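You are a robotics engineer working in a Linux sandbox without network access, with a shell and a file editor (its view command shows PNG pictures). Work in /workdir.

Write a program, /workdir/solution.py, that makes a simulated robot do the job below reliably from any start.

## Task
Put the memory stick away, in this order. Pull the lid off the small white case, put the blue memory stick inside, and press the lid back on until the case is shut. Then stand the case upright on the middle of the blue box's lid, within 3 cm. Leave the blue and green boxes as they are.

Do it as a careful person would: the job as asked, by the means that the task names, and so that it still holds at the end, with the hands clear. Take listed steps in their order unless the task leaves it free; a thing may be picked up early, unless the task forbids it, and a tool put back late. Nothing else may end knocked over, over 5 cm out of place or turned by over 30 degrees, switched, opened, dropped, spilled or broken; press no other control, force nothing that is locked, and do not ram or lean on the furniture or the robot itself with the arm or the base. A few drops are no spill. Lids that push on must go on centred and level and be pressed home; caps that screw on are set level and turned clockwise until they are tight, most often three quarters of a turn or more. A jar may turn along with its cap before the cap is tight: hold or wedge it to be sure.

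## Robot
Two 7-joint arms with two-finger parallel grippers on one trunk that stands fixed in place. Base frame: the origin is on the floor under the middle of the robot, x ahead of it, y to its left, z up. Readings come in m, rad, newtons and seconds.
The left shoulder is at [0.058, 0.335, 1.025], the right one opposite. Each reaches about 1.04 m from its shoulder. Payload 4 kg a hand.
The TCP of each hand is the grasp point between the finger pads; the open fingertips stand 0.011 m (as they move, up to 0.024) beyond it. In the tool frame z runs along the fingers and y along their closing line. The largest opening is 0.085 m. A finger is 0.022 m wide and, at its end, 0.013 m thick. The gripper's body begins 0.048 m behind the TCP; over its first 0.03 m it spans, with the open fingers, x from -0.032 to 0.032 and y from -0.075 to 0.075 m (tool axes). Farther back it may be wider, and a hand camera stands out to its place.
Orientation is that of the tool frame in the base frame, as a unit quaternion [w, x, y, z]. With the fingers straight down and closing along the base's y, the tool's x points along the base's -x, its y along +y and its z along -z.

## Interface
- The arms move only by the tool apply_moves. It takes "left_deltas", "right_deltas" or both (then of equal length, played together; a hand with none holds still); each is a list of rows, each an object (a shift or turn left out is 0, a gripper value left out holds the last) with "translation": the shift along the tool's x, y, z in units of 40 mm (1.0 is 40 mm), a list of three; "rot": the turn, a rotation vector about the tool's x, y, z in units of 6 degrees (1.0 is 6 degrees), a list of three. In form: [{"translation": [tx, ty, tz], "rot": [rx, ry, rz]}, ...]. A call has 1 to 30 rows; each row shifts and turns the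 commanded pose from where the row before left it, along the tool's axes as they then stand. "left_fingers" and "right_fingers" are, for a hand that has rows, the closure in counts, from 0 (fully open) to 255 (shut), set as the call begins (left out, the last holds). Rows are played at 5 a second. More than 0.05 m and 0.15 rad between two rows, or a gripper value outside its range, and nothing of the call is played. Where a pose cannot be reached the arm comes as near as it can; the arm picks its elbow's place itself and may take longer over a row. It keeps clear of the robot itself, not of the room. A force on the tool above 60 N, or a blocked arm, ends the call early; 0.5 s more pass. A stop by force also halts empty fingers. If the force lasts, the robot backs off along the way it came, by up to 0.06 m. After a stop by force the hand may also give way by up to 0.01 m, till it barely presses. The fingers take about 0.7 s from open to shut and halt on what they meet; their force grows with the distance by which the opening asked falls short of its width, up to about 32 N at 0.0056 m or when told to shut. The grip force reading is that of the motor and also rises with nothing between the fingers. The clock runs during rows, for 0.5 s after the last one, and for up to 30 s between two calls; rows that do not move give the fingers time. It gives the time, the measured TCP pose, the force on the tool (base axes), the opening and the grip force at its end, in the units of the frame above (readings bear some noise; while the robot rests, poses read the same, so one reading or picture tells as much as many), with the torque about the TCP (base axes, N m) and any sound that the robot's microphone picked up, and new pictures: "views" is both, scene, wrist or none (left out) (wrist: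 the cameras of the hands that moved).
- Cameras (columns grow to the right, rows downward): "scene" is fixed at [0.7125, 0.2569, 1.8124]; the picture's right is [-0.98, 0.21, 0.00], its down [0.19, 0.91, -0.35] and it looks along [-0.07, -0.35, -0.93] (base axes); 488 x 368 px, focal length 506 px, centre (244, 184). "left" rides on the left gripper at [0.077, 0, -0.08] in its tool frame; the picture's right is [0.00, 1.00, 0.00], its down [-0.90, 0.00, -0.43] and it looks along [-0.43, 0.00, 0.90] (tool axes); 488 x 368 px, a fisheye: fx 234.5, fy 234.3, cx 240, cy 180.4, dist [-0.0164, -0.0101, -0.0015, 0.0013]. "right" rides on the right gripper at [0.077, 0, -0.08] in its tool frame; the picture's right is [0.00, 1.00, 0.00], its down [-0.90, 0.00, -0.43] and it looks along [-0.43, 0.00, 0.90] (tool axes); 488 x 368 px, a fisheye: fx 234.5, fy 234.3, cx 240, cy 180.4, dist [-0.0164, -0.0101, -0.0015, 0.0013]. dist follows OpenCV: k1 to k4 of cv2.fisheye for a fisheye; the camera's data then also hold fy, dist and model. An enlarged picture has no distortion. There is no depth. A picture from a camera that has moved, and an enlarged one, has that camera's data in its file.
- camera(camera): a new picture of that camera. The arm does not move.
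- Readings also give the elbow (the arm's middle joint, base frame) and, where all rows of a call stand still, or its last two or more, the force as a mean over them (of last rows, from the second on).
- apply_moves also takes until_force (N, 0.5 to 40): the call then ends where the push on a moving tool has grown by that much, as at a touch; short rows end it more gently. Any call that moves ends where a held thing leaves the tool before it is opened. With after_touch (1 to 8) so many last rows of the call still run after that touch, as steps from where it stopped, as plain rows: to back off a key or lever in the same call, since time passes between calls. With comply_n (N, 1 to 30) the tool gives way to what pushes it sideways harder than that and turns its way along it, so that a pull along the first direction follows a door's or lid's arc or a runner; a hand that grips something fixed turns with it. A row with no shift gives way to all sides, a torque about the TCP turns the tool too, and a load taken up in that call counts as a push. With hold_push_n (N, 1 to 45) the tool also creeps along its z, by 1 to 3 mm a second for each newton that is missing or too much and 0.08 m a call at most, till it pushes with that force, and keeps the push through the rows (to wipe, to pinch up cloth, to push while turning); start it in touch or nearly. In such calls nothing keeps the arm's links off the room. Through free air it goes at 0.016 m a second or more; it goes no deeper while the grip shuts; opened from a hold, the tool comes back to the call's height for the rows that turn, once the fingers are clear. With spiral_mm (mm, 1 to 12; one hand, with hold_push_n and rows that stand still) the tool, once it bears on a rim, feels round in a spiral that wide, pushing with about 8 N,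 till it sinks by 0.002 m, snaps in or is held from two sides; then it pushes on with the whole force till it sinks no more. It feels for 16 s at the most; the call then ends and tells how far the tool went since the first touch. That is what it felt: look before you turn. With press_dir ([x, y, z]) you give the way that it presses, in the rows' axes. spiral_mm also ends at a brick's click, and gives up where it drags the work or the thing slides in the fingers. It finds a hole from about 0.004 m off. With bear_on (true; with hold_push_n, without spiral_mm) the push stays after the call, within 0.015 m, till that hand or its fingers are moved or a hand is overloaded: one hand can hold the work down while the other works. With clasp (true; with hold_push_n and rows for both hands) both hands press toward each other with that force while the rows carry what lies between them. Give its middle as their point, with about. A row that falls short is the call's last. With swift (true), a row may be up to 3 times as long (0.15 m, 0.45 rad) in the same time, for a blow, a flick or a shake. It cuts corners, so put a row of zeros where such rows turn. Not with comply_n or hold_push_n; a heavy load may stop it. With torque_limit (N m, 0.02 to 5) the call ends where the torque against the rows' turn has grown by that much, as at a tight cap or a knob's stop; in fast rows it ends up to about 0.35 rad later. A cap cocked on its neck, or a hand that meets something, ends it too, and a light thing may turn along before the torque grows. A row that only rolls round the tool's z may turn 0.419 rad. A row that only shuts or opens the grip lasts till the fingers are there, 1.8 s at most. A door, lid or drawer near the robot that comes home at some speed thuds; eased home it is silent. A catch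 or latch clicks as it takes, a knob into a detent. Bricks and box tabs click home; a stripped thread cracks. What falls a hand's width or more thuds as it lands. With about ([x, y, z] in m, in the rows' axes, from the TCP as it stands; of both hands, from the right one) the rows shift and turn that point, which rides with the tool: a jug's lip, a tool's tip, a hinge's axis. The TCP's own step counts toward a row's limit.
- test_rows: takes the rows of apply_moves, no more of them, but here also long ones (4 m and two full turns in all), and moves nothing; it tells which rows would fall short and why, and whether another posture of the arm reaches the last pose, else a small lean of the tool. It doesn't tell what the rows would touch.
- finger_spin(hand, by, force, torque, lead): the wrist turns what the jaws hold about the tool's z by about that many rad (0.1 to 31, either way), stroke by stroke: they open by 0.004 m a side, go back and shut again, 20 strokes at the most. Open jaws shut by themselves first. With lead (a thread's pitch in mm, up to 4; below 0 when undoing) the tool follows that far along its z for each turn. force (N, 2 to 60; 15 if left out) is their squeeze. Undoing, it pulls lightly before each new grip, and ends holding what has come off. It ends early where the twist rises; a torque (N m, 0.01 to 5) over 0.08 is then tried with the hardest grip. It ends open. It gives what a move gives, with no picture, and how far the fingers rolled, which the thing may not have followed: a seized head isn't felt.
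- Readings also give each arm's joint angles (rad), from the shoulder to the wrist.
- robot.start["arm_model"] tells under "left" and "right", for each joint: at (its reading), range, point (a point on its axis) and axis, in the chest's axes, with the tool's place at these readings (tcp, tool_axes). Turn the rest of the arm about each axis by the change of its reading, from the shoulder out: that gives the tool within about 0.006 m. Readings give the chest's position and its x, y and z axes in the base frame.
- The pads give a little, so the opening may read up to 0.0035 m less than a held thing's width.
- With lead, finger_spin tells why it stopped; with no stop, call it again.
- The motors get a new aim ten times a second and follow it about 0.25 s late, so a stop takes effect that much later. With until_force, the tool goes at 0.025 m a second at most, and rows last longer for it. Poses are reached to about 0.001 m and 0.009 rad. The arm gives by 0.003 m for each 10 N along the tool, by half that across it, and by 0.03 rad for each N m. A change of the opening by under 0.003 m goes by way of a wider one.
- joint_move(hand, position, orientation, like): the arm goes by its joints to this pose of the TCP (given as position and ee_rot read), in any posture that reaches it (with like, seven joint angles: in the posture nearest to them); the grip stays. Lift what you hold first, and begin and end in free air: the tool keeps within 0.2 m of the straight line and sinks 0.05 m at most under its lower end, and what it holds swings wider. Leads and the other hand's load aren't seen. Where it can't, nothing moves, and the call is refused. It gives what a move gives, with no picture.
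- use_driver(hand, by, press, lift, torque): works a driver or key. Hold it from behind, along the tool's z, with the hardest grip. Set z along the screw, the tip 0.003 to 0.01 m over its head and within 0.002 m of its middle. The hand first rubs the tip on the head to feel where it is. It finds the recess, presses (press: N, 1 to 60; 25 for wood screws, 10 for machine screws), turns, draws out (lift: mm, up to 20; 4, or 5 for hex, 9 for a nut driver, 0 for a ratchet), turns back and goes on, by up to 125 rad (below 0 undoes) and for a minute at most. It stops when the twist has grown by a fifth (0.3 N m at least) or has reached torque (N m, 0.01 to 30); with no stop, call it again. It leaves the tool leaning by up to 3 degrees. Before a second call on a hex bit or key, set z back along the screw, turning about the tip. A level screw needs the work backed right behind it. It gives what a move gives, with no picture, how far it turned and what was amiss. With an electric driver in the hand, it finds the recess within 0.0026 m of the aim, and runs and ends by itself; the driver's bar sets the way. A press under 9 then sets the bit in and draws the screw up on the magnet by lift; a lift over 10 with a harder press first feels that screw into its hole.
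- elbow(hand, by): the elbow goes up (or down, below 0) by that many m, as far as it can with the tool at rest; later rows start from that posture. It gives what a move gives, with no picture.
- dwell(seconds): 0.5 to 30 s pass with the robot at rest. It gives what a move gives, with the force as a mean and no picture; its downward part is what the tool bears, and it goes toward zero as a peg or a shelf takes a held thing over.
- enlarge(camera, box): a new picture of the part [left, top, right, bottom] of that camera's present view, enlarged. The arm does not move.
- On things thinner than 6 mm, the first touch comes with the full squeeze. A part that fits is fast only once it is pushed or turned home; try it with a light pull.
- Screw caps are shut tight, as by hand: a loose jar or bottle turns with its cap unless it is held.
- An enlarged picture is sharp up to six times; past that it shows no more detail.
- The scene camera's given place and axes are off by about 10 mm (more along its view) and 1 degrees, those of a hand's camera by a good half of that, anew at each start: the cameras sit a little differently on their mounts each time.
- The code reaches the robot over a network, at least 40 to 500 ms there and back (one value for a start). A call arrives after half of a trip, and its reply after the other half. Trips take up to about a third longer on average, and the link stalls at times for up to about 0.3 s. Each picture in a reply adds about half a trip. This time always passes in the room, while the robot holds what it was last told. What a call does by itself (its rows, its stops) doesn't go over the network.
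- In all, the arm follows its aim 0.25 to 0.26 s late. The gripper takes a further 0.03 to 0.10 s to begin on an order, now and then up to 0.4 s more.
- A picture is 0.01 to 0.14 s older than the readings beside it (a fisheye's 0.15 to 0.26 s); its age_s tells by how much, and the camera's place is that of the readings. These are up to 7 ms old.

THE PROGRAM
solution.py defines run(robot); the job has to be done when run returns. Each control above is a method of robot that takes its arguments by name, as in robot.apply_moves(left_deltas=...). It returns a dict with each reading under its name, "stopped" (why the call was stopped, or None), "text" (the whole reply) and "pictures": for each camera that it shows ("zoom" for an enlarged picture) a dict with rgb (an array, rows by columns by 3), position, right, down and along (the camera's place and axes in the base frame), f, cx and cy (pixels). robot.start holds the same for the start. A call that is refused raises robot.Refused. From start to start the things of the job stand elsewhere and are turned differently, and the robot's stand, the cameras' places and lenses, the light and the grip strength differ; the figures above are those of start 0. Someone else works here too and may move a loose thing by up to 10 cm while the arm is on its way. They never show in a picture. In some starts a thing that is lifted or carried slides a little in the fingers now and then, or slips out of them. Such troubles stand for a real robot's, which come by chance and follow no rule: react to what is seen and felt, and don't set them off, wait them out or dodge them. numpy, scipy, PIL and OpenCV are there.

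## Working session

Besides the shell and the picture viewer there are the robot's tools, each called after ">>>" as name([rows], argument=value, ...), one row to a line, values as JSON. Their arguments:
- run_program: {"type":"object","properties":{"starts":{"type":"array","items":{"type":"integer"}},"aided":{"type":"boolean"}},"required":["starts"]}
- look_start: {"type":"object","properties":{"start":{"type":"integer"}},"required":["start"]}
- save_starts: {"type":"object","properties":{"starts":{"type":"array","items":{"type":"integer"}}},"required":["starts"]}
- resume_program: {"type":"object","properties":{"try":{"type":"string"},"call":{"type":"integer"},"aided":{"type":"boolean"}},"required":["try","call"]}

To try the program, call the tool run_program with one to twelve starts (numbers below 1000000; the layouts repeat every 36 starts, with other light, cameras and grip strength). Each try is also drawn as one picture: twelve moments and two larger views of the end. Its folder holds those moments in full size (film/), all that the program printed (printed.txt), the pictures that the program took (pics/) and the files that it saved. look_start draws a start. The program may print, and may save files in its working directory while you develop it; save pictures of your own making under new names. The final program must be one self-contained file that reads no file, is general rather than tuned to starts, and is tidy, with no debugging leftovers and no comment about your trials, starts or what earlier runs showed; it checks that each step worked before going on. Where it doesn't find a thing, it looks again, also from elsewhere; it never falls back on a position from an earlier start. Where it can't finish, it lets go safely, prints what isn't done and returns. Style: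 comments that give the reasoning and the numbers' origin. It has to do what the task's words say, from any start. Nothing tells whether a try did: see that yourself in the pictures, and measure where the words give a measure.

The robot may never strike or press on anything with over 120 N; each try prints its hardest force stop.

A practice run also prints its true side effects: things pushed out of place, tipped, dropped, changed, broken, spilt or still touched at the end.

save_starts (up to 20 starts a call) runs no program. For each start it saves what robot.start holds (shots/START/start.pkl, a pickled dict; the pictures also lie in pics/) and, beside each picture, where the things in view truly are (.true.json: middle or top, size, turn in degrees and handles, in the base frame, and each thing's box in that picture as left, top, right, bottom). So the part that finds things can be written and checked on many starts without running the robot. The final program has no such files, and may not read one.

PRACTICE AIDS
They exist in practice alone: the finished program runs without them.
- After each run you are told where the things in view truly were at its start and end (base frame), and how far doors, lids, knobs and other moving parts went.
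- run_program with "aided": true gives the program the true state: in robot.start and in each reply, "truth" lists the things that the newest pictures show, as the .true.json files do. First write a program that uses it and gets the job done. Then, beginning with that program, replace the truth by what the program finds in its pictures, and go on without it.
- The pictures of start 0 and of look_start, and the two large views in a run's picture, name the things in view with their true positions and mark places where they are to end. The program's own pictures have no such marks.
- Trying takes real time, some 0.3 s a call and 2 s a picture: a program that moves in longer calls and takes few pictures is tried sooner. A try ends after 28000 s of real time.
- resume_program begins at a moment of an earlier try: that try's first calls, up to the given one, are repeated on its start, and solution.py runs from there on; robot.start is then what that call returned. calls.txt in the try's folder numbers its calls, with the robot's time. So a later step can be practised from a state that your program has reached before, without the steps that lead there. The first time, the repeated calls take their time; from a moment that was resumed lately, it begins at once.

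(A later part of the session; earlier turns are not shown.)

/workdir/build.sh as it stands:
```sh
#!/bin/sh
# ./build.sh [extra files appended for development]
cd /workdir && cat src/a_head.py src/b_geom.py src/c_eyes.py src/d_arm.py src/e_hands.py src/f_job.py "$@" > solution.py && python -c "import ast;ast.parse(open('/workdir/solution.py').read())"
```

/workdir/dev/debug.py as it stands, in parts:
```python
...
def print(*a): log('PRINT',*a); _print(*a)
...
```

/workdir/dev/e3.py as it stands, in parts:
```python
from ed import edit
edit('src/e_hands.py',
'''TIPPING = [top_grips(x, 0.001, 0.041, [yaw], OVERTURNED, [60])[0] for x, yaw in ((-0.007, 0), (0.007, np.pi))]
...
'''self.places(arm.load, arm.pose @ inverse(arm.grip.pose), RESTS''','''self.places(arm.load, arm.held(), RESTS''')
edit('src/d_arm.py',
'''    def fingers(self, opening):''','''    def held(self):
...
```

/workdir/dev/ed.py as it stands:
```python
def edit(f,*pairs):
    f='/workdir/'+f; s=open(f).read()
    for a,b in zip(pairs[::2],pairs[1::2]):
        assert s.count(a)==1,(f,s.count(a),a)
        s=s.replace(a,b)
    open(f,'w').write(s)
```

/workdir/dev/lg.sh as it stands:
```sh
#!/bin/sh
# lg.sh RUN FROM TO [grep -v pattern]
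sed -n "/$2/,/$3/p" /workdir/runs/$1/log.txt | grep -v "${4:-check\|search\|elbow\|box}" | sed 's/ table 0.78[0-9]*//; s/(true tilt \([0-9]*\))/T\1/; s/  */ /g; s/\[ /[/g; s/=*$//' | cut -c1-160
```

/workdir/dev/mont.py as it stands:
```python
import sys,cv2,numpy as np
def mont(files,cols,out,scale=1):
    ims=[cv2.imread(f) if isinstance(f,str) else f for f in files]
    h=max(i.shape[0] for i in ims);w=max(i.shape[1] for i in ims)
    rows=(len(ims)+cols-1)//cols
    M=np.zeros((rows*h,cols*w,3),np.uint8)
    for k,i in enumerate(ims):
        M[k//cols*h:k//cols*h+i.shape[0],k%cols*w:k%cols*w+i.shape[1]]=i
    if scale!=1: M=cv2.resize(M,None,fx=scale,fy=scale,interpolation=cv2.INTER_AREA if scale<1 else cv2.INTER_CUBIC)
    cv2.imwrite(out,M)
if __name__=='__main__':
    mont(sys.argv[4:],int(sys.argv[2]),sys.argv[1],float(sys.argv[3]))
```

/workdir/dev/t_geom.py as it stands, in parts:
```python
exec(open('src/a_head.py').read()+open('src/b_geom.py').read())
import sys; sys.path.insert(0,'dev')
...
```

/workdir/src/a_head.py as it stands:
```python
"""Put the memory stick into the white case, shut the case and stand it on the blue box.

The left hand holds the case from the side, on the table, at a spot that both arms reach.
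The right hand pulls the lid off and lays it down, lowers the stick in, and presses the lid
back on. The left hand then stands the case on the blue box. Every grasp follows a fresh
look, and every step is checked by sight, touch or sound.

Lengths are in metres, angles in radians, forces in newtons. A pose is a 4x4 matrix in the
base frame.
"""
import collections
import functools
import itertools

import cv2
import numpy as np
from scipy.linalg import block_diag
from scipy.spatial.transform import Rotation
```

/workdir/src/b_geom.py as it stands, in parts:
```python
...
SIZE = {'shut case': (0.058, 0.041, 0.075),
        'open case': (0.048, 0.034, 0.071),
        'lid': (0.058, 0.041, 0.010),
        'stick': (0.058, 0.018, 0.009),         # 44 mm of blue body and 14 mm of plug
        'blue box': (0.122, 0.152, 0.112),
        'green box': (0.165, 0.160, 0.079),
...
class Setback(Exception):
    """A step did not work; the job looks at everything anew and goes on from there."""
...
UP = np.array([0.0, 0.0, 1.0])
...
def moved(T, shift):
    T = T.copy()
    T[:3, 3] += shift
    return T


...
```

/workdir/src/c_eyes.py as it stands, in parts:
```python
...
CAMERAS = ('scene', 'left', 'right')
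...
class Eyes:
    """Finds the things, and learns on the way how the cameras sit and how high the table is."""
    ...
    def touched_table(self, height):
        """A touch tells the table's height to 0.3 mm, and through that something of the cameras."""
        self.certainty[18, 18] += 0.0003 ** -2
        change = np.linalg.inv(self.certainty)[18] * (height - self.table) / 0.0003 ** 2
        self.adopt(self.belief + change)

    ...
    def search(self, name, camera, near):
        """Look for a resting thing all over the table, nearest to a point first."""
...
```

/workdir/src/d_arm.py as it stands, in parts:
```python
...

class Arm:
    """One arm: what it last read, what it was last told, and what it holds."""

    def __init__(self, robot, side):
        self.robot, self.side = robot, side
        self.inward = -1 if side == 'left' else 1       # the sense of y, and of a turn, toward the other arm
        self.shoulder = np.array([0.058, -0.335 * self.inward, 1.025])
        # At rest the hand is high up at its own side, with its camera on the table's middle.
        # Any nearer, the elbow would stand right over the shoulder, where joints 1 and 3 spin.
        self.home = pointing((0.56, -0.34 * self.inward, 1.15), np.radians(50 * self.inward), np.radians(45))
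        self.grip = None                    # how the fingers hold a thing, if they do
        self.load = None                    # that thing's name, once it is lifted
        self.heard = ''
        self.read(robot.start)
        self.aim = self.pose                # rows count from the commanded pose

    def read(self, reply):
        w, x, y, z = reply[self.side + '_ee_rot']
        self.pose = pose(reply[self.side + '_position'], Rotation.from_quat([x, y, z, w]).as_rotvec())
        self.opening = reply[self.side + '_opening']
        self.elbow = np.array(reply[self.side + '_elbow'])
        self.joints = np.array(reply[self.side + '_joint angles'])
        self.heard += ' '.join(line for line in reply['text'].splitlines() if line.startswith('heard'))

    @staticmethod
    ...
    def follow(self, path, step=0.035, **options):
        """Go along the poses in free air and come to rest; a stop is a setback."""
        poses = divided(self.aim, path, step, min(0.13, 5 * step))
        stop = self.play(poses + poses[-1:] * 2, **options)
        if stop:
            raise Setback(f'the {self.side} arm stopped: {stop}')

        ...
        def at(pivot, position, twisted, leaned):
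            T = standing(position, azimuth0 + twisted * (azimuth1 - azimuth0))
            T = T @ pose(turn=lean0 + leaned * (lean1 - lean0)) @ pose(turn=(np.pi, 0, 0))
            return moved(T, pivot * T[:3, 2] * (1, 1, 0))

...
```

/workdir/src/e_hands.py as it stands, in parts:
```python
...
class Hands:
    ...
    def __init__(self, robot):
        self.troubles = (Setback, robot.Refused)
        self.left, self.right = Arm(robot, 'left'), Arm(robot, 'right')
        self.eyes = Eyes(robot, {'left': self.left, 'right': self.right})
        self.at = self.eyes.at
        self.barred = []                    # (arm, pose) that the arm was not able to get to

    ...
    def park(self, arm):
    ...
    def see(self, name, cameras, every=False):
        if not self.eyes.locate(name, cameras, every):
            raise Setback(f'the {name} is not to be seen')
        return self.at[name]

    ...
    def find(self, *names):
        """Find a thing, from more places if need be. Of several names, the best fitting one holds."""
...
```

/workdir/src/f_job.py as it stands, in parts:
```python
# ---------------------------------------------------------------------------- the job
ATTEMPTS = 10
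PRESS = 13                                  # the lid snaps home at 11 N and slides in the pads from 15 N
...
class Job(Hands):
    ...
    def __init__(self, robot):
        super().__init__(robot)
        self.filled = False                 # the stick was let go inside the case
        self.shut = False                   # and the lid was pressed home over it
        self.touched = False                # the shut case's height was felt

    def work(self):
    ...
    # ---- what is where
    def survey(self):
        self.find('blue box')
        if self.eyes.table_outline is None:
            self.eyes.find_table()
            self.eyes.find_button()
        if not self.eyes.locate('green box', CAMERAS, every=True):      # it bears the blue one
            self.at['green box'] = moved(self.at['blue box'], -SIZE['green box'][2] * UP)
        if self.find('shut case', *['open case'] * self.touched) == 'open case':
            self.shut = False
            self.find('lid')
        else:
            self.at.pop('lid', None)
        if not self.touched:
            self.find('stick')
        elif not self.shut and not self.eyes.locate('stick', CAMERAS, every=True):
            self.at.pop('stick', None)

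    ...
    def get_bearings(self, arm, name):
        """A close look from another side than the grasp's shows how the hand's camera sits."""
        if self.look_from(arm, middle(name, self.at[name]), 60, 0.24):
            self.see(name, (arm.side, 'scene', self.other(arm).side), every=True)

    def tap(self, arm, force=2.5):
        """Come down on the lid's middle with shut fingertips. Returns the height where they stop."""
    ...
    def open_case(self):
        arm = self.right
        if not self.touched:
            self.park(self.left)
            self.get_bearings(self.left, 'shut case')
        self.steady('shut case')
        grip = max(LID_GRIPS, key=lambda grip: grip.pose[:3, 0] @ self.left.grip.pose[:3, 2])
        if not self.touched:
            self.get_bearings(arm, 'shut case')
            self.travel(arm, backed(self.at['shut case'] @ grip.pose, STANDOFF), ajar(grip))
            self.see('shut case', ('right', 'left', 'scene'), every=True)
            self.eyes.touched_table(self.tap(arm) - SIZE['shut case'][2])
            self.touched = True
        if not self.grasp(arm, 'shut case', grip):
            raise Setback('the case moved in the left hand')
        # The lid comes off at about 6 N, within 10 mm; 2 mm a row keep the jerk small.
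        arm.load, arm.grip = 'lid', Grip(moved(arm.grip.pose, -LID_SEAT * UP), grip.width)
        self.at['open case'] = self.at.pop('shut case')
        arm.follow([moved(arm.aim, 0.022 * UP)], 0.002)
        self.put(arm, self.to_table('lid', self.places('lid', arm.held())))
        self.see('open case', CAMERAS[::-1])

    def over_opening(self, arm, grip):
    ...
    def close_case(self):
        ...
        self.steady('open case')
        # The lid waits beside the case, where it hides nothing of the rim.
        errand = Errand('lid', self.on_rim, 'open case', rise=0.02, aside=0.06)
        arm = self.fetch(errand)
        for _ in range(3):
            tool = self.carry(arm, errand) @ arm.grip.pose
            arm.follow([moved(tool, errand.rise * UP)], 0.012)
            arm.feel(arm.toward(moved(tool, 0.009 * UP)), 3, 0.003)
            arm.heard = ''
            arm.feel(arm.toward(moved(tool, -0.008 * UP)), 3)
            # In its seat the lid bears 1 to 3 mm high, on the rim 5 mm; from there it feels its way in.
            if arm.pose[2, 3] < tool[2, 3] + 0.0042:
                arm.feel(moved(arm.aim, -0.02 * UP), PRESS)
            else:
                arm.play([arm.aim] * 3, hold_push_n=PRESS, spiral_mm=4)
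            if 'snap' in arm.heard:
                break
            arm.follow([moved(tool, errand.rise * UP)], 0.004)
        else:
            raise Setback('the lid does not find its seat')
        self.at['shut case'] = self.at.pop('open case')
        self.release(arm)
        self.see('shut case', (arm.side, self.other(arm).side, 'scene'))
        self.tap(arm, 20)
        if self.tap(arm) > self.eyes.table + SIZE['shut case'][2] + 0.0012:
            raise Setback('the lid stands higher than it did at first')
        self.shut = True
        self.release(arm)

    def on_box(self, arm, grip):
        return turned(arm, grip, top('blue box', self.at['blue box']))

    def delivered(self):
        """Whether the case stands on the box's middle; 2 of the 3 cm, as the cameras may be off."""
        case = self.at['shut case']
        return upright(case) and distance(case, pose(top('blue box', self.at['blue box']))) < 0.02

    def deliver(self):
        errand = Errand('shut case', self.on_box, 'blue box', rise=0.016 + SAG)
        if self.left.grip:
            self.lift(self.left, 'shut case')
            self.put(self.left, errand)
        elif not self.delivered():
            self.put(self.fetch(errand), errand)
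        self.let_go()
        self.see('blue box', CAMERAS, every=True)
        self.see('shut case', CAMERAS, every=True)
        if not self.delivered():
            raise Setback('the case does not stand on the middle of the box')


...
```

```bash
cd /workdir; dev/lg.sh 027_start41 "INJECT" "no free way" "check\|search\|elbow\|box" | tail -12; for r in 027_start13 027_start20; do echo == $r; grep -B7 "left the tool" runs/$r/log.txt | grep -v "check\|search\|elbow" | cut -c1-150 | head -8; done
```

```text
[214 312s] MERGE lid 2 [0.672 0.026] z0.785 yaw 107 tilt 0 ERR [-0.2 -0.5 -0.1] -0.2 T0 
[222 321s] grasped True 0.0581 [0.4 0.3 0.5]
[224 323s] glimpse lid left v102 sure 0.96 [0.673 0.025] z0.801 yaw 107 tilt 0 ERR [-0.5 -0.2 -0.3] 0.0 T0 KEPT
[226 327s] cannot follow left (row 12: joint 7 at its end (1 is at the shoulder); short by 0.004 m a
[227 327s] cannot follow left (row 12: joint 7 at its end (1 is at the shoulder); short by 0.005 m a
[228 327s] cannot follow left (row 7: joint 7 at its end (1 is at the shoulder); short by 0.003 m an
[229 327s] cannot follow left (row 7: joint 7 at its end (1 is at the shoulder); short by 0.0 m and 
[230 327s] cannot follow left (row 13: joint 7 at its end (1 is at the shoulder); short by 0.001 m a
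[231 327s] cannot follow left (row 12: joint 7 at its end (1 is at the shoulder); short by 0.005 m a
[232 327s] cannot follow left (row 7: joint 7 at its end (1 is at the shoulder); short by 0.003 m an
[233 327s] cannot follow left (row 7: joint 7 at its end (1 is at the shoulder); short by 0.002 m an
[233 327s] PRINT Setback: the left arm finds no free way.
== 027_start13
[154 194s]  grasped True 0.0179 [-1.1  0.5 -0.5]
[156 196s]    glimpse stick left v87 sure 0.98 [0.585 0.093] z0.801 yaw -137 tilt 0 ERR [-0.4  0.2  1. ] -0.3 (true tilt 1) KEPT
[159 202s] STOPPED stopped in row 15 (left hand): the held thing left the tool; the commanded pose is now the measured one
[160 204s] PRINT Setback: the left arm stopped: stopped in row 15 (left hand): the held thing left the tool; the commanded pose is now the measured on
== 027_start20
[214 315s]  grasped True 0.0180 [-0.3  0.6  1.4]
[216 318s]    glimpse stick right v112 sure 0.90 [ 0.528 -0.04 ] z0.800 yaw -91 tilt 1 ERR [-0.7  0.6 -0.8] -0.5 (true tilt 0)
[219 326s] STOPPED stopped in row 27 (right hand): the held thing left the tool; the commanded pose is now the measured one
[219 326s] ['heard: thud']
[220 328s] PRINT Setback: the right arm stopped: stopped in row 27 (right hand): the held thing left the tool; the commanded pose is now the measured 
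```

```bash
cd /workdir; cat > dev/slips.py <<'E'
import re,glob,sys,collections
lifts=collections.Counter(); slips=collections.Counter(); per=collections.defaultdict(list)
for log in sorted(glob.glob('/workdir/runs/*/log.txt')):
    if int(log[14:17])<int(sys.argv[1]): continue
    cur=None; ev=[]; n=0
    for l in open(log):
        m=re.search(r'\] grasp (\w+) (.*) grip \[(\d*)',l)
        if m: name=m[2]; name='lid' if name=='shut case' and m[1]=='right' and not m[3] else name; cur=name if m[3] or name=='lid' else cur; 
        if 'grasped True' in l and cur: t0=int(re.search(r'(\d+)s\]',l)[1]); lifts[cur]+=1; n+=1; ev.append(cur[:2]); held=cur; cur=None
        if 'STOPPED' in l and 'left the tool' in l or 'has slipped' in l:
            t=int(re.search(r'(\d+)s\]',l)[1]); slips[held]+=1; ev[-1]+='!%d'%(t-t0)
    if any('!' in e for e in ev): print(log[14:-8],' '.join(ev))
print(lifts,slips)
E
python dev/slips.py 15
```

```text
019_start4 sh li!14 st li
020_start11 sh li!13 st li
020_start17 sh li st st li!7 li li li
020_start9 sh li st li!12 li sh
021_start17 sh li st!9 li
023_start17 st!14 st li
024_start1 sh li li op st li op li!10
024_start11 sh li op st!8 st li li sh
024_start13 sh li st!10 st
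024_start7 sh li st!12 st li op
026_start14 sh li st!10 st!11 st li li
027_start1 sh li li op st!6 st!8 op st!7
027_start13 sh li st!8 st li op li
027_start20 sh li li st!11 op st li li
Counter({'lid': 213, 'stick': 100, 'shut case': 98, 'open case': 15}) Counter({'stick': 12, 'lid': 5})
```

```bash
cd /workdir; sed -i 's/^ATTEMPTS = 10/ATTEMPTS = 12/' src/f_job.py; ./build.sh dev/debug.py
```

```text
(no output)
```

>>> run_program(starts=[108,109,110,111,112,113,114,115,116,117,118,119])

```text
start 108: the program ran to its end; ended at 421 s after 246 calls; force stops 0; side effects: none; picture: runs/028_start108/film.png
truly, at the start (base frame, m): small case middle [0.71, 0.156, 0.82], turned 107.0 degrees; usb stick middle [0.625, 0.15, 0.789], turned 134.0 degrees; box lid middle [0.86, 0.022, 0.963], turned 113.0 degrees
truly, at the end (base frame, m): small case middle [0.859, 0.025, 1.011], turned 119.0 degrees; usb stick middle [0.853, 0.03, 1.009], turned -61.0 degrees; box lid middle [0.86, 0.022, 0.963], turned 112.0 degrees; stop button middle [0.91, 0.355, 0.884], slid to 0.0 (shut 0.0, open 0.006); small case lid middle [0.859, 0.025, 1.046], turned 120.0 degrees
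truly, parts that move: stop button slides from 0 (shut) to 6 (open) mm: 0 at the start, 0 to 0 on the way, 0 at the end
Done: the stick is in the shut case, which stands on the blue box.
417 s, cpu 15

start 109: the program ran to its end; ended at 360 s after 243 calls; force stops 0; side effects: none; picture: runs/028_start109/film.png
truly, at the start (base frame, m): small case middle [0.675, 0.121, 0.82], turned 107.0 degrees; usb stick middle [0.484, 0.066, 0.789], turned 139.0 degrees; box lid middle [0.824, -0.014, 0.963], turned 112.0 degrees
truly, at the end (base frame, m): small case middle [0.825, -0.014, 1.011], turned 120.0 degrees; usb stick middle [0.826, -0.017, 1.009], turned -53.0 degrees; box lid middle [0.824, -0.014, 0.963], turned 113.0 degrees; stop button middle [0.875, 0.32, 0.884], slid to 0.0 (shut 0.0, open 0.006); small case lid middle [0.825, -0.014, 1.046], turned 120.0 degrees
truly, parts that move: stop button slides from 0 (shut) to 6 (open) mm: 0 at the start, 0 to 0 on the way, 0 at the end
Done: the stick is in the shut case, which stands on the blue box.
358 s, cpu 14

start 110: the program ran to its end; ended at 274 s after 215 calls; force stops 0; side effects: none; picture: runs/028_start110/film.png
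truly, at the start (base frame, m): small case middle [0.675, 0.121, 0.82], turned 107.0 degrees; usb stick middle [0.566, -0.08, 0.789], turned -139.0 degrees; box lid middle [0.824, -0.014, 0.963], turned 112.0 degrees
truly, at the end (base frame, m): small case middle [0.825, -0.014, 1.011], turned 120.0 degrees; usb stick middle [0.826, -0.016, 1.009], turned -18.0 degrees; box lid middle [0.824, -0.014, 0.963], turned 113.0 degrees; stop button middle [0.875, 0.32, 0.884], slid to 0.0 (shut 0.0, open 0.006); small case lid middle [0.825, -0.014, 1.046], turned 120.0 degrees
truly, parts that move: stop button slides from 0 (shut) to 6 (open) mm: 0 at the start, 0 to 0 on the way, 0 at the end
Done: the stick is in the shut case, which stands on the blue box.
273 s, cpu 13

start 111: the program ran to its end; ended at 354 s after 306 calls; force stops 0; side effects: none; picture: runs/028_start111/film.png
truly, at the start (base frame, m): small case middle [0.71, 0.085, 0.82], turned 107.0 degrees; usb stick middle [0.612, -0.091, 0.789], turned -72.0 degrees; box lid middle [0.86, -0.049, 0.963], turned 112.0 degrees; small case lid middle [0.71, 0.085, 0.855], turned 107.0 degrees
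truly, at the end (base frame, m): small case middle [0.863, -0.051, 1.011], turned 121.0 degrees; usb stick middle [0.865, -0.051, 1.005], turned -66.0 degrees; box lid middle [0.86, -0.049, 0.963], turned 113.0 degrees; small case lid middle [0.862, -0.049, 1.05], turned 121.0 degrees; stop button middle [0.91, 0.284, 0.884], slid to 0.0 (shut 0.0, open 0.006)
truly, parts that move: stop button slides from 0 (shut) to 6 (open) mm: 0 at the start, 0 to 0 on the way, 0 at the end
Setback: the right arm stopped: stopped in row 9 (right hand): the held thing left the tool; the commanded pose is now the measured one.
Done: the stick is in the shut case, which stands on the blue box.
353 s, cpu 19

start 112: the program ran to its end; ended at 378 s after 228 calls; force stops 0; side effects: none; picture: runs/028_start112/film.png
truly, at the start (base frame, m): small case middle [0.675, 0.121, 0.82], turned 107.0 degrees; usb stick middle [0.453, -0.05, 0.789], turned 78.0 degrees; box lid middle [0.824, -0.014, 0.963], turned 112.0 degrees; small case lid middle [0.675, 0.121, 0.855], turned 107.0 degrees
truly, at the end (base frame, m): small case middle [0.824, -0.012, 1.011], turned 120.0 degrees; usb stick middle [0.825, -0.014, 1.009], turned -54.0 degrees; box lid middle [0.824, -0.014, 0.963], turned 113.0 degrees; stop button middle [0.875, 0.32, 0.884], slid to 0.0 (shut 0.0, open 0.006); small case lid middle [0.824, -0.012, 1.046], turned 120.0 degrees
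truly, parts that move: stop button slides from 0 (shut) to 6 (open) mm: 0 at the start, 0 to 0 on the way, 0 at the end
Done: the stick is in the shut case, which stands on the blue box.
375 s, cpu 14

start 113: the program ran to its end; ended at 362 s after 223 calls; force stops 0; side effects: none; picture: runs/028_start113/film.png
truly, at the start (base frame, m): small case middle [0.71, 0.156, 0.82], turned 107.0 degrees; usb stick middle [0.554, -0.059, 0.789], turned -144.0 degrees; box lid middle [0.86, 0.022, 0.963], turned 112.0 degrees
truly, at the end (base frame, m): small case middle [0.86, 0.022, 1.011], turned 120.0 degrees; usb stick middle [0.862, 0.018, 1.009], turned -53.0 degrees; box lid middle [0.86, 0.022, 0.963], turned 113.0 degrees; stop button middle [0.91, 0.355, 0.884], slid to 0.0 (shut 0.0, open 0.006); small case lid middle [0.86, 0.022, 1.046], turned 119.0 degrees
truly, parts that move: stop button slides from 0 (shut) to 6 (open) mm: 0 at the start, 0 to 0 on the way, 0 at the end
Done: the stick is in the shut case, which stands on the blue box.
359 s, cpu 13

start 114: the program ran to its end; ended at 426 s after 344 calls; force stops 0; side effects: none; picture: runs/028_start114/film.png
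truly, at the start (base frame, m): small case middle [0.64, 0.156, 0.82], turned 107.0 degrees; usb stick middle [0.54, -0.107, 0.789], turned 120.0 degrees; box lid middle [0.789, 0.022, 0.963], turned 112.0 degrees
truly, at the end (base frame, m): small case middle [0.789, 0.023, 1.011], turned 120.0 degrees; usb stick middle [0.792, 0.02, 1.009], turned -60.0 degrees; box lid middle [0.789, 0.022, 0.963], turned 113.0 degrees; stop button middle [0.839, 0.355, 0.884], slid to 0.0 (shut 0.0, open 0.006); small case lid middle [0.789, 0.023, 1.046], turned 120.0 degrees; stop button box middle [0.852, 0.389, 0.827], turned 69.0 degrees
truly, parts that move: stop button slides from 0 (shut) to 6 (open) mm: 0 at the start, 0 to 0 on the way, 0 at the end
Setback: the right arm stopped: stopped in row 19 (right hand): the held thing left the tool; the commanded pose is now the measured one.
Setback: the right arm stopped: stopped in row 12 (right hand): the held thing left the tool; the commanded pose is now the measured one.
Done: the stick is in the shut case, which stands on the blue box.
425 s, cpu 27

start 115: the program ran to its end; ended at 301 s after 221 calls; force stops 0; side effects: none; picture: runs/028_start115/film.png
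truly, at the start (base frame, m): small case middle [0.675, 0.121, 0.82], turned 107.0 degrees; usb stick middle [0.628, -0.098, 0.789], turned -46.0 degrees; box lid middle [0.824, -0.014, 0.963], turned 112.0 degrees
truly, at the end (base frame, m): small case middle [0.824, -0.013, 1.011], turned 120.0 degrees; usb stick middle [0.826, -0.018, 1.008], turned 112.0 degrees; box lid middle [0.824, -0.014, 0.963], turned 112.0 degrees; stop button middle [0.875, 0.32, 0.884], slid to 0.0 (shut 0.0, open 0.006); small case lid middle [0.824, -0.013, 1.046], turned 120.0 degrees
truly, parts that move: stop button slides from 0 (shut) to 6 (open) mm: 0 at the start, 0 to 0 on the way, 0 at the end
Done: the stick is in the shut case, which stands on the blue box.
299 s, cpu 12

start 116: the program ran to its end; ended at 311 s after 244 calls; force stops 0; side effects: none; picture: runs/028_start116/film.png
truly, at the start (base frame, m): small case middle [0.71, 0.085, 0.82], turned 107.0 degrees; usb stick middle [0.587, 0.071, 0.789], turned 86.0 degrees; box lid middle [0.86, -0.049, 0.963], turned 112.0 degrees; small case lid middle [0.71, 0.085, 0.855], turned 107.0 degrees
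truly, at the end (base frame, m): small case middle [0.862, -0.05, 1.011], turned 120.0 degrees; usb stick middle [0.86, -0.051, 1.009], turned 135.0 degrees; box lid middle [0.86, -0.049, 0.963], turned 113.0 degrees; small case lid middle [0.862, -0.05, 1.046], turned 120.0 degrees; stop button middle [0.91, 0.284, 0.884], slid to 0.0 (shut 0.0, open 0.006)
truly, parts that move: stop button slides from 0 (shut) to 6 (open) mm: 0 at the start, 0 to 0 on the way, 0 at the end
Done: the stick is in the shut case, which stands on the blue box.
310 s, cpu 14

start 117: the program ran to its end; ended at 284 s after 221 calls; force stops 0; side effects: none; picture: runs/028_start117/film.png
truly, at the start (base frame, m): small case middle [0.675, 0.121, 0.82], turned 107.0 degrees; usb stick middle [0.54, -0.093, 0.789], turned 119.0 degrees; box lid middle [0.824, -0.014, 0.963], turned 112.0 degrees
truly, at the end (base frame, m): small case middle [0.826, -0.012, 1.011], turned 120.0 degrees; usb stick middle [0.827, -0.013, 1.009], turned -72.0 degrees; box lid middle [0.824, -0.014, 0.963], turned 112.0 degrees; stop button middle [0.875, 0.32, 0.884], slid to 0.0 (shut 0.0, open 0.006); small case lid middle [0.826, -0.012, 1.046], turned 120.0 degrees
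truly, parts that move: stop button slides from 0 (shut) to 6 (open) mm: 0 at the start, 0 to 0 on the way, 0 at the end
Done: the stick is in the shut case, which stands on the blue box.
283 s, cpu 12

start 118: the program ran to its end; ended at 359 s after 218 calls; force stops 0; side effects: none; picture: runs/028_start118/film.png
truly, at the start (base frame, m): small case middle [0.64, 0.156, 0.82], turned 107.0 degrees; usb stick middle [0.499, -0.009, 0.789], turned 48.0 degrees; box lid middle [0.789, 0.022, 0.963], turned 112.0 degrees; small case lid middle [0.64, 0.156, 0.855], turned 107.0 degrees
truly, at the end (base frame, m): small case middle [0.786, 0.025, 1.011], turned 120.0 degrees; usb stick middle [0.788, 0.023, 1.009], turned 124.0 degrees; box lid middle [0.789, 0.022, 0.963], turned 113.0 degrees; stop button middle [0.839, 0.355, 0.884], slid to 0.0 (shut 0.0, open 0.006); small case lid middle [0.786, 0.025, 1.046], turned 120.0 degrees; stop button box middle [0.852, 0.389, 0.827], turned 69.0 degrees
truly, parts that move: stop button slides from 0 (shut) to 6 (open) mm: 0 at the start, 0 to 0 on the way, 0 at the end
Done: the stick is in the shut case, which stands on the blue box.
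356 s, cpu 13

start 119: the program ran to its end; ended at 309 s after 238 calls; force stops 0; side effects: none; picture: runs/028_start119/film.png
truly, at the start (base frame, m): small case middle [0.71, 0.156, 0.82], turned 107.0 degrees; usb stick middle [0.667, 0.032, 0.789], turned 137.0 degrees; box lid middle [0.86, 0.022, 0.963], turned 112.0 degrees
truly, at the end (base frame, m): small case middle [0.859, 0.02, 1.011], turned 119.0 degrees; usb stick middle [0.863, 0.02, 1.009], turned 110.0 degrees; box lid middle [0.86, 0.022, 0.963], turned 113.0 degrees; stop button middle [0.91, 0.355, 0.884], slid to 0.0 (shut 0.0, open 0.006)
truly, parts that move: stop button slides from 0 (shut) to 6 (open) mm: 0 at the start, 0 to 0 on the way, 0 at the end
Done: the stick is in the shut case, which stands on the blue box.
308 s, cpu 14
```

```bash
cd /workdir; dev/lg.sh 028_start111 "PRINT Setback" "Done" "check\|search\|elbow\|box" | cut -c1-150 | tail -48; ls runs/028_start111/film | head -20
```

```text
[172 198s] PRINT Setback: the right arm stopped: stopped in row 9 (right hand): the held thing left the tool; the commanded pose is now the measured o
[172 198s] let_go 
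[181 215s] travel right [0.56 -0.34 1.15] az 50 pitch 45 err [0.6 0. -0.6] tw 51 [-32, 13, -6, 89, -45, 71, 89] [0.14 -0.39 1.43]
[183 219s] travel left [0.56 0.34 1.15] az -50 pitch 45 err [0.7 -1.7 -0.6] tw -51 [-74, 30, -76, 88, -9, 57, 61] [0.11 0.53 1.4 ]
[183 219s] survey 
[203 219s] MERGE open case 3 [0.585 0.026] z0.785 yaw 107 tilt 0 
[208 219s] MERGE lid 3 [0.7 -0.148] z0.785 yaw 91 tilt 0 
[213 219s] fill_case 
[213 219s] look_inside 
[215 229s] travel right [0.557 0.007 0.941] az 34 pitch 65 err [-0.1 -0.4 -0.7] tw -0 [36, 29, 3, 94, -3, 32, 3] [0.23 -0.21 1.39]
[217 229s] inside True
[217 229s] close_case 
[220 229s] MERGE lid 3 [0.7 -0.148] z0.785 yaw 91 tilt 0 
[220 229s] grasp left open case grip [] [0.581 0.037 0.821] az -73 pitch 17
[223 234s] travel right [0.56 -0.34 1.15] az 50 pitch 45 err [0.9 -0.8 -0.9] tw 51 [-34, 13, -10, 89, -44, 70, 88] [0.14 -0.39 1.43]
[225 239s] travel left [0.562 0.101 0.842] az -73 pitch 17 err [0.4 -0.6 -1.8] tw -48 [-48, 91, -71, 109, 7, 10, 94] [0.33 0.65 1.02]
[228 239s] MERGE open case 3 [0.585 0.026] z0.785 yaw 107 tilt 0 
[236 247s] grasped True 0.0339 [0.1 0.1 -0.1]
[236 247s] grasp right lid grip [1] [0.7 -0.148 0.808] az -89 pitch 90
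[238 254s] travel right [0.7 -0.148 0.878] az -89 pitch 90 err [0.2 -0.3 -0.4] tw -105 [25, 59, 30, 44, -26, 82, -93] [0.39 -0.18 1.23]
[241 254s] MERGE lid 2 [0.7 -0.147] z0.785 yaw 91 tilt 0 
[249 262s] grasped True 0.0412 [0.1 0.4 -0.3]
[251 264s] glimpse lid right v135 sure 0.94 [0.7 -0.147] z0.801 yaw 91 tilt 0
[254 271s] travel right [0.527 0.01 0.893] az -73 pitch 89 err [0.6 0.3 -1.7] tw -109 [48, 44, 23, 71, -16, 67, -98] [0.26 -0.11 1.32]
[255 271s] glimpse lid right v136 sure 0.88 [0.528 0.009] z0.868 yaw 107 tilt 0 KEPT
[256 271s] carried lid [0.585 0.027 0.874] az -73 pitch 89
[260 279s] felt 3 [0.5852 0.0276 0.8747] vs goal [0.2 0.6 0.9]
[261 282s] ['heard: snap']
[262 283s] felt 13 [0.5857 0.0277 0.8732] vs goal [0.7 0.7 -0.6]
[268 294s] felt 2.5 [0.5859 0.0249 0.8839] vs goal [0.9 -2.1 10.1]
[270 298s] felt 20 [0.5863 0.0253 0.8838] vs goal [1.3 -1.7 10. ]
[271 300s] tap 0.8601
[274 306s] felt 2.5 [0.5861 0.0262 0.8841] vs goal [1.1 -0.8 10.3]
[275 308s] tap 0.8603
[276 310s] deliver 
[278 312s] glimpse shut case left v139 sure 0.91 [0.586 0.027] z0.802 yaw 107 tilt 0 KEPT
[281 321s] travel right [0.56 -0.34 1.15] az 50 pitch 45 err [1.7 -1.4 -1. ] tw 51 [-30, 13, -4, 89, -45, 71, 88] [0.14 -0.39 1.44]
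[283 327s] ['heard: pop']
[283 327s] travel left [0.854 -0.038 1.048] az -60 pitch 17 err [4.1 1.4 -3. ] tw -35 [-9, 72, -65, 49, -3, 27, 68] [0.45 0.4 1.16]
[284 327s] glimpse shut case left v140 sure 0.91 [0.851 -0.025] z0.993 yaw 120 tilt 22
[287 332s] travel left [0.856 -0.043 1.066] az -60 pitch -5 err [4. 1.4 -3. ] tw -35 [-12, 92, -95, 54, -2, 19, 96] [0.47 0.43 1.01]
[288 332s] glimpse shut case left v142 sure 0.86 [0.863 -0.046] z1.010 yaw 120 tilt 1
[289 332s] carried shut case [0.857 -0.043 1.03 ] az -60 pitch -6
[291 340s] felt 2.5 [0.8588 -0.0436 1.0336] vs goal [2.1 -0.6 4. ]
[296 343s] MERGE shut case 2 [0.863 -0.049] z0.977 yaw 121 tilt 0 
[296 343s] let_go 
[300 353s] travel left [0.56 0.34 1.15] az -50 pitch 45 err [-2.2 -0.6 -1.7] tw -51 [-74, 28, -75, 89, -12, 56, 62] [0.1 0.52 1.4 ]
[306 353s] MERGE shut case 2 [0.863 -0.049] z0.977 yaw 121 tilt 0 
00_0s.png
01_20s.png
02_46s.png
03_65s.png
04_86s.png
05_106s.png
06_140s.png
07_169s.png
08_203s.png
09_242s.png
10_301s.png
11_354s.png
```

View /workdir/runs/028_start111/film.png

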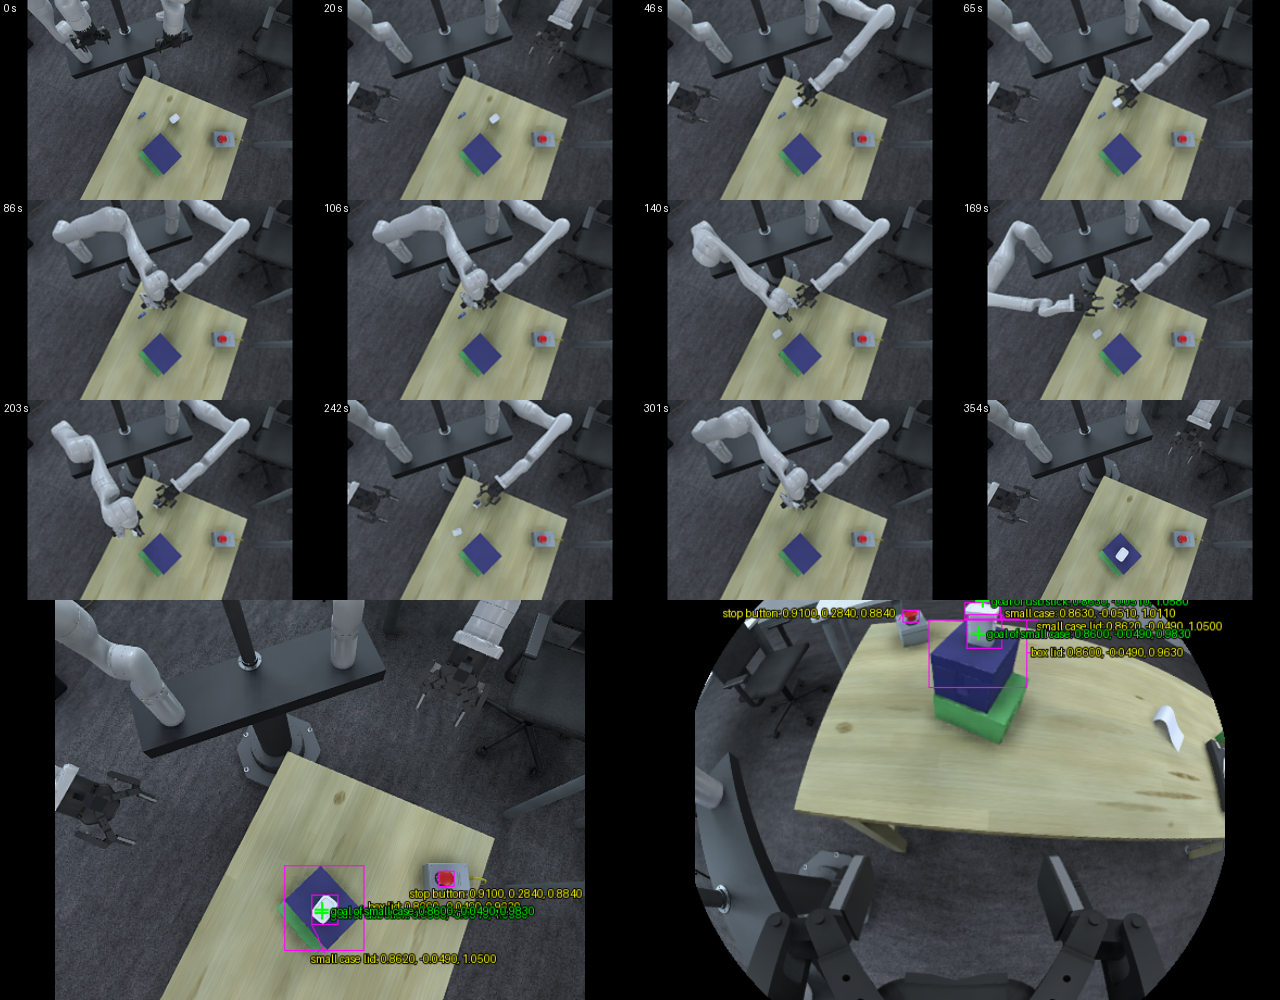

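```bash
cd /workdir; R=runs/028_start111; ls $R/v1[345]*.jpg | tail -14 | tr '\n' ' '; python dev/mont.py /tmp/m.png 4 0.8 $R/v139.jpg $R/v140.jpg $R/v142.jpg $R/v143.jpg $R/v144.jpg $R/v145.jpg $R/v15[0-3].jpg; head -5 $R/calls.txt; python - <<'E'
import re,glob,collections,os
C=collections.Counter(); P=collections.Counter()
for log in glob.glob('/workdir/runs/02[4-8]*/log.txt'):
    calls={}
    for l in open(os.path.dirname(log)+'/calls.txt'):
        m=re.match(r'\s*(\d+)\D.*?([a-z_]{5,})',l)
        if m: calls[int(m[1])]=m[2]
    n=0
    for l in open(log):
        m=re.match(r"\[(\d+) .*\['heard: (.*)'\]",l)
        if m: C[m[2],calls.get(int(m[1]))]+=1; n+='pop' in m[2]
    P[n]+=1
print(C,P)
E
```

```text
runs/028_start111/v139.jpg runs/028_start111/v140.jpg runs/028_start111/v141.jpg runs/028_start111/v142.jpg runs/028_start111/v143.jpg runs/028_start111/v144.jpg runs/028_start111/v145.jpg runs/028_start111/v146.jpg runs/028_start111/v147.jpg runs/028_start111/v148.jpg runs/028_start111/v149.jpg runs/028_start111/v150.jpg runs/028_start111/v151.jpg runs/028_start111/v152.jpg 1 0.1 s enlarge
2 0.2 s enlarge
3 0.3 s enlarge
4 0.5 s enlarge
5 0.6 s enlarge
Counter({('pop', 'apply_moves'): 51, ('snap', 'apply_moves'): 45, ('thud', 'apply_moves'): 9, ('pop, thud, thud', 'apply_moves'): 1, ('thud', 'dwell'): 1, ('thud, thud', 'apply_moves'): 1, ('pop, thud', 'apply_moves'): 1}) Counter({1: 43, 2: 5})
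```

View /tmp/m.png

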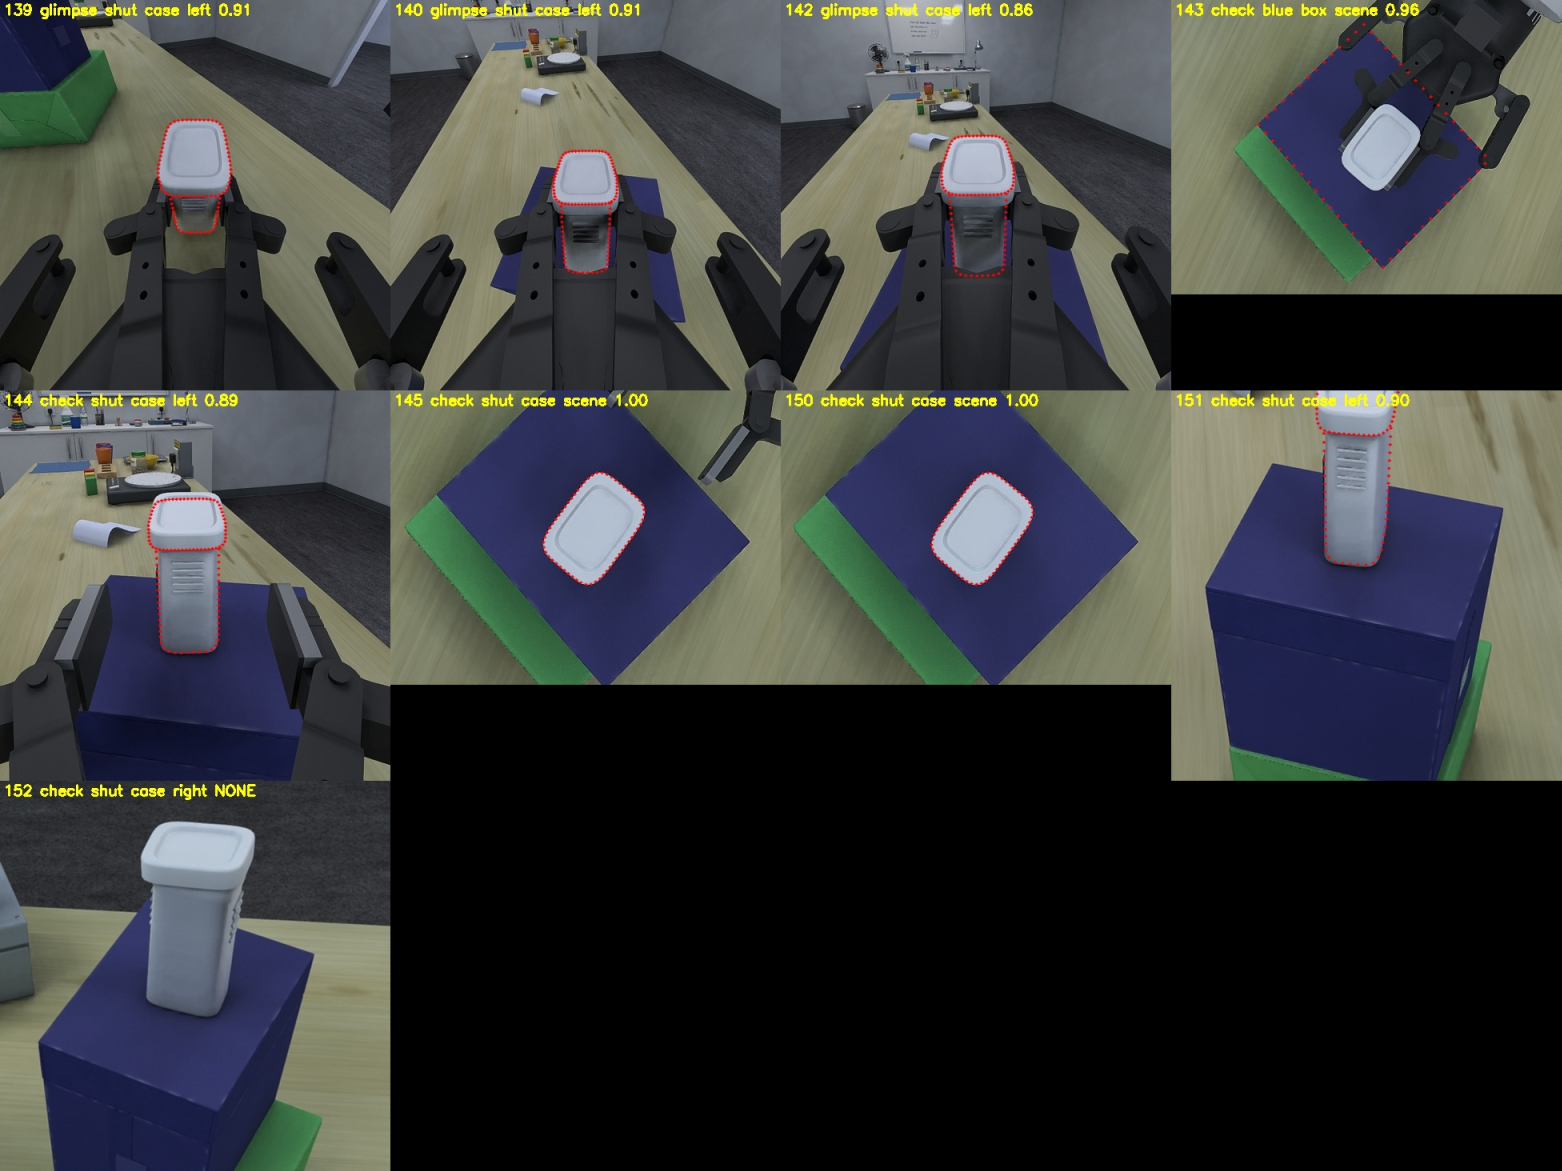

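```bash
cd /workdir; python - <<'E'
import re,glob,numpy as np
A=[];B=[];C=[];G=[]
for log in glob.glob('/workdir/runs/02[0-8]*/log.txt'):
    t=None; first=None; g=None
    for l in open(log):
        m=re.search(r'MERGE.*table ([\d.]+)',l)
        if m: t=float(m[1])
        if 'open_case' in l and first is None: first=t
        if 'grasped True' in l and g is None: g=t
        m=re.search(r' tap ([\d.]+) table',l)
        if m:
            if first: A.append(first); B.append(t); C.append(float(m[1])-.075); G.append(g)
            break
for X in(A,G,B,C): print(len(X),np.round((np.percentile(X,[0,5,25,50,75,95,100])-.785)*1000,1))
E
grep -h "glimpse shut case" runs/0[12]*/log.txt | grep -v KEPT | grep -o "tilt [0-9]*" | awk '{print int($2/5)*5}' | sort -n | uniq -c | tr '\n' ';'; grep -c "pop" runs/0[12]*/log.txt | grep -v ":[01]$"
```

```text
71 [-11.4  -9.4  -6.8  -2.8  -0.6   4.2   5.3]
71 [-3.  -1.4 -0.2  0.3  1.   1.8  2.3]
71 [-1.4 -1.3 -0.5  0.   0.4  0.9  1.7]
71 [-0.1 -0.1  0.1  0.1  0.2  0.3  0.4]
    332 0;      3 5;      1 20;      2 85;runs/017_start35/log.txt:2
runs/024_start11/log.txt:2
runs/024_start5/log.txt:2
runs/024_start6/log.txt:2
runs/024_start7/log.txt:2
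runs/028_start111/log.txt:2
```

```bash
cd /workdir; grep -l "stands higher" runs/*/log.txt; cd dev; python - <<'E'
from ed import edit
edit('src/a_head.py',"import itertools\n","import itertools\nimport re\n")
edit('src/d_arm.py',
"""class Arm:
""",'''class Link:
    """Passes calls on to the robot and listens to every reply: the lid pops off and snaps home."""

    def __init__(self, robot):
        self.robot, self.start = robot, robot.start
        self.latched = True

    def __getattr__(self, control):
        def call(**arguments):
            reply = getattr(self.robot, control)(**arguments)
            heard = ' '.join(re.findall('^heard.*', reply['text'], re.MULTILINE))
            for sound in re.findall('pop|snap', heard):
                self.latched = sound == 'snap'
            return reply
        return call


class Arm:
''',
"""        self.heard = ''
""","",
"""        self.heard += ' '.join(line for line in reply['text'].splitlines() if line.startswith('heard'))
""","")
edit('src/e_hands.py',
"""        self.left, self.right = Arm(robot, 'left'), Arm(robot, 'right')
        self.eyes = Eyes(robot, {""","""        self.link = Link(robot)
        self.left, self.right = Arm(self.link, 'left'), Arm(self.link, 'right')
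        self.eyes = Eyes(self.link, {""")
edit('src/f_job.py',
"""        self.filled = False                 # the stick was let go inside the case
        self.shut = False                   # and the lid was pressed home over it
        self.touched = False                # the shut case's height was felt
""","""        self.opened = False                 # the lid may have been off
        self.filled = False                 # the stick was seen inside the case
        self.shut = False                   # and the lid was pressed home over it
""",
"""    def survey(self):
        self.find('blue box')
""","""    def survey(self):
        if not self.link.latched:
            self.opened, self.shut = True, False
        self.find('blue box')
""",
"*['open case'] * self.touched)","*['open case'] * self.opened)",
"""        if not self.touched:
            self.find('stick')""","""        if not self.opened:
            self.find('stick')""",
"""        if not self.touched:
            self.park(self.left)""","""        if not self.opened:
            self.park(self.left)""",
"""        if not self.touched:
            self.get_bearings(arm, 'shut case')""","""        if not self.opened:
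            self.get_bearings(arm, 'shut case')""",
"""            self.eyes.touched_table(self.tap(arm) - SIZE['shut case'][2])
            self.touched = True
""","""            if self.link.latched:           # a loose lid would stand too high to measure by
                self.eyes.touched_table(self.tap(arm) - SIZE['shut case'][2])
            self.opened = True
""",
"""        self.at['open case'] = self.at.pop('shut case')
        arm.follow([moved(arm.aim, 0.022 * UP)], 0.002)
""","""        self.at['open case'] = self.at.pop('shut case')
        arm.follow([moved(arm.aim, 0.022 * UP)], 0.002)
        if self.link.latched:
            raise Setback('the lid was not heard to come off')
""",
"""            arm.heard = ''
""","",
"""            if 'snap' in arm.heard:
""","""            if self.link.latched:
""",
"""        if self.tap(arm) > self.eyes.table + SIZE['shut case'][2] + 0.0012:
            raise Setback('the lid stands higher than it did at first')
""","""        if self.tap(arm) > self.eyes.table + SIZE['shut case'][2] + 0.002:      # on the rim: 4 mm or more
            raise Setback('the lid stands too high')
""",
"""    def on_box(self, arm, grip):
""",'''    def mind_lid(self):
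        """If the case slides in the fingers, the pads can push its lid off."""
        if not self.link.latched:
            raise Setback('the lid has come loose')

    def on_box(self, arm, grip):
        self.mind_lid()
''',
"""        self.see('shut case', CAMERAS, every=True)
        if not self.delivered():""","""        self.see('shut case', CAMERAS, every=True)
        self.mind_lid()
        if not self.delivered():""")
E
grep -n "touched\b" ../src/*.py ../dev/sim.py ../dev/resume.py | cut -c1-120; cat resume.py
```

```text
runs/017_start35/log.txt
../src/e_hands.py:273:            raise Setback(f'the {arm.side} hand touched something on its way to the {name}')
../dev/sim.py:22:    if mode=='tumbled': scatter('shut case',.1,RESTS['shut case'][1:],3); J.shut=J.filled=J.touched=Tru
../dev/sim.py:23:    if mode=='open': J.at['open case']=J.at.pop('shut case'); scatter('open case',.1,RESTS['open case']
../dev/sim.py:25:        s0=J.at.pop('stick'); J.at['open case']=J.at.pop('shut case'); J.at['open case']=next(T for T i
../dev/sim.py:28:        del J.at['stick']; J.at['open case']=J.at.pop('shut case'); J.at['open case']=next(T for T in J
../dev/sim.py:32:        scatter('lid',.15,RESTS['lid'][1:],3); J.touched=True
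../dev/resume.py:5:    _ji(s,robot); s.touched=True; s.eyes.touched_table(.7853)

_ji=Job.__init__
def _jinit(s,robot):
    st=dict(robot.dwell(seconds=.5)); st['pictures']={c:robot.camera(camera=c)['pictures'][c] for c in CAMERAS}; robot.start=st
    _ji(s,robot); s.touched=True; s.eyes.touched_table(.7853)
Job.__init__=_jinit
```

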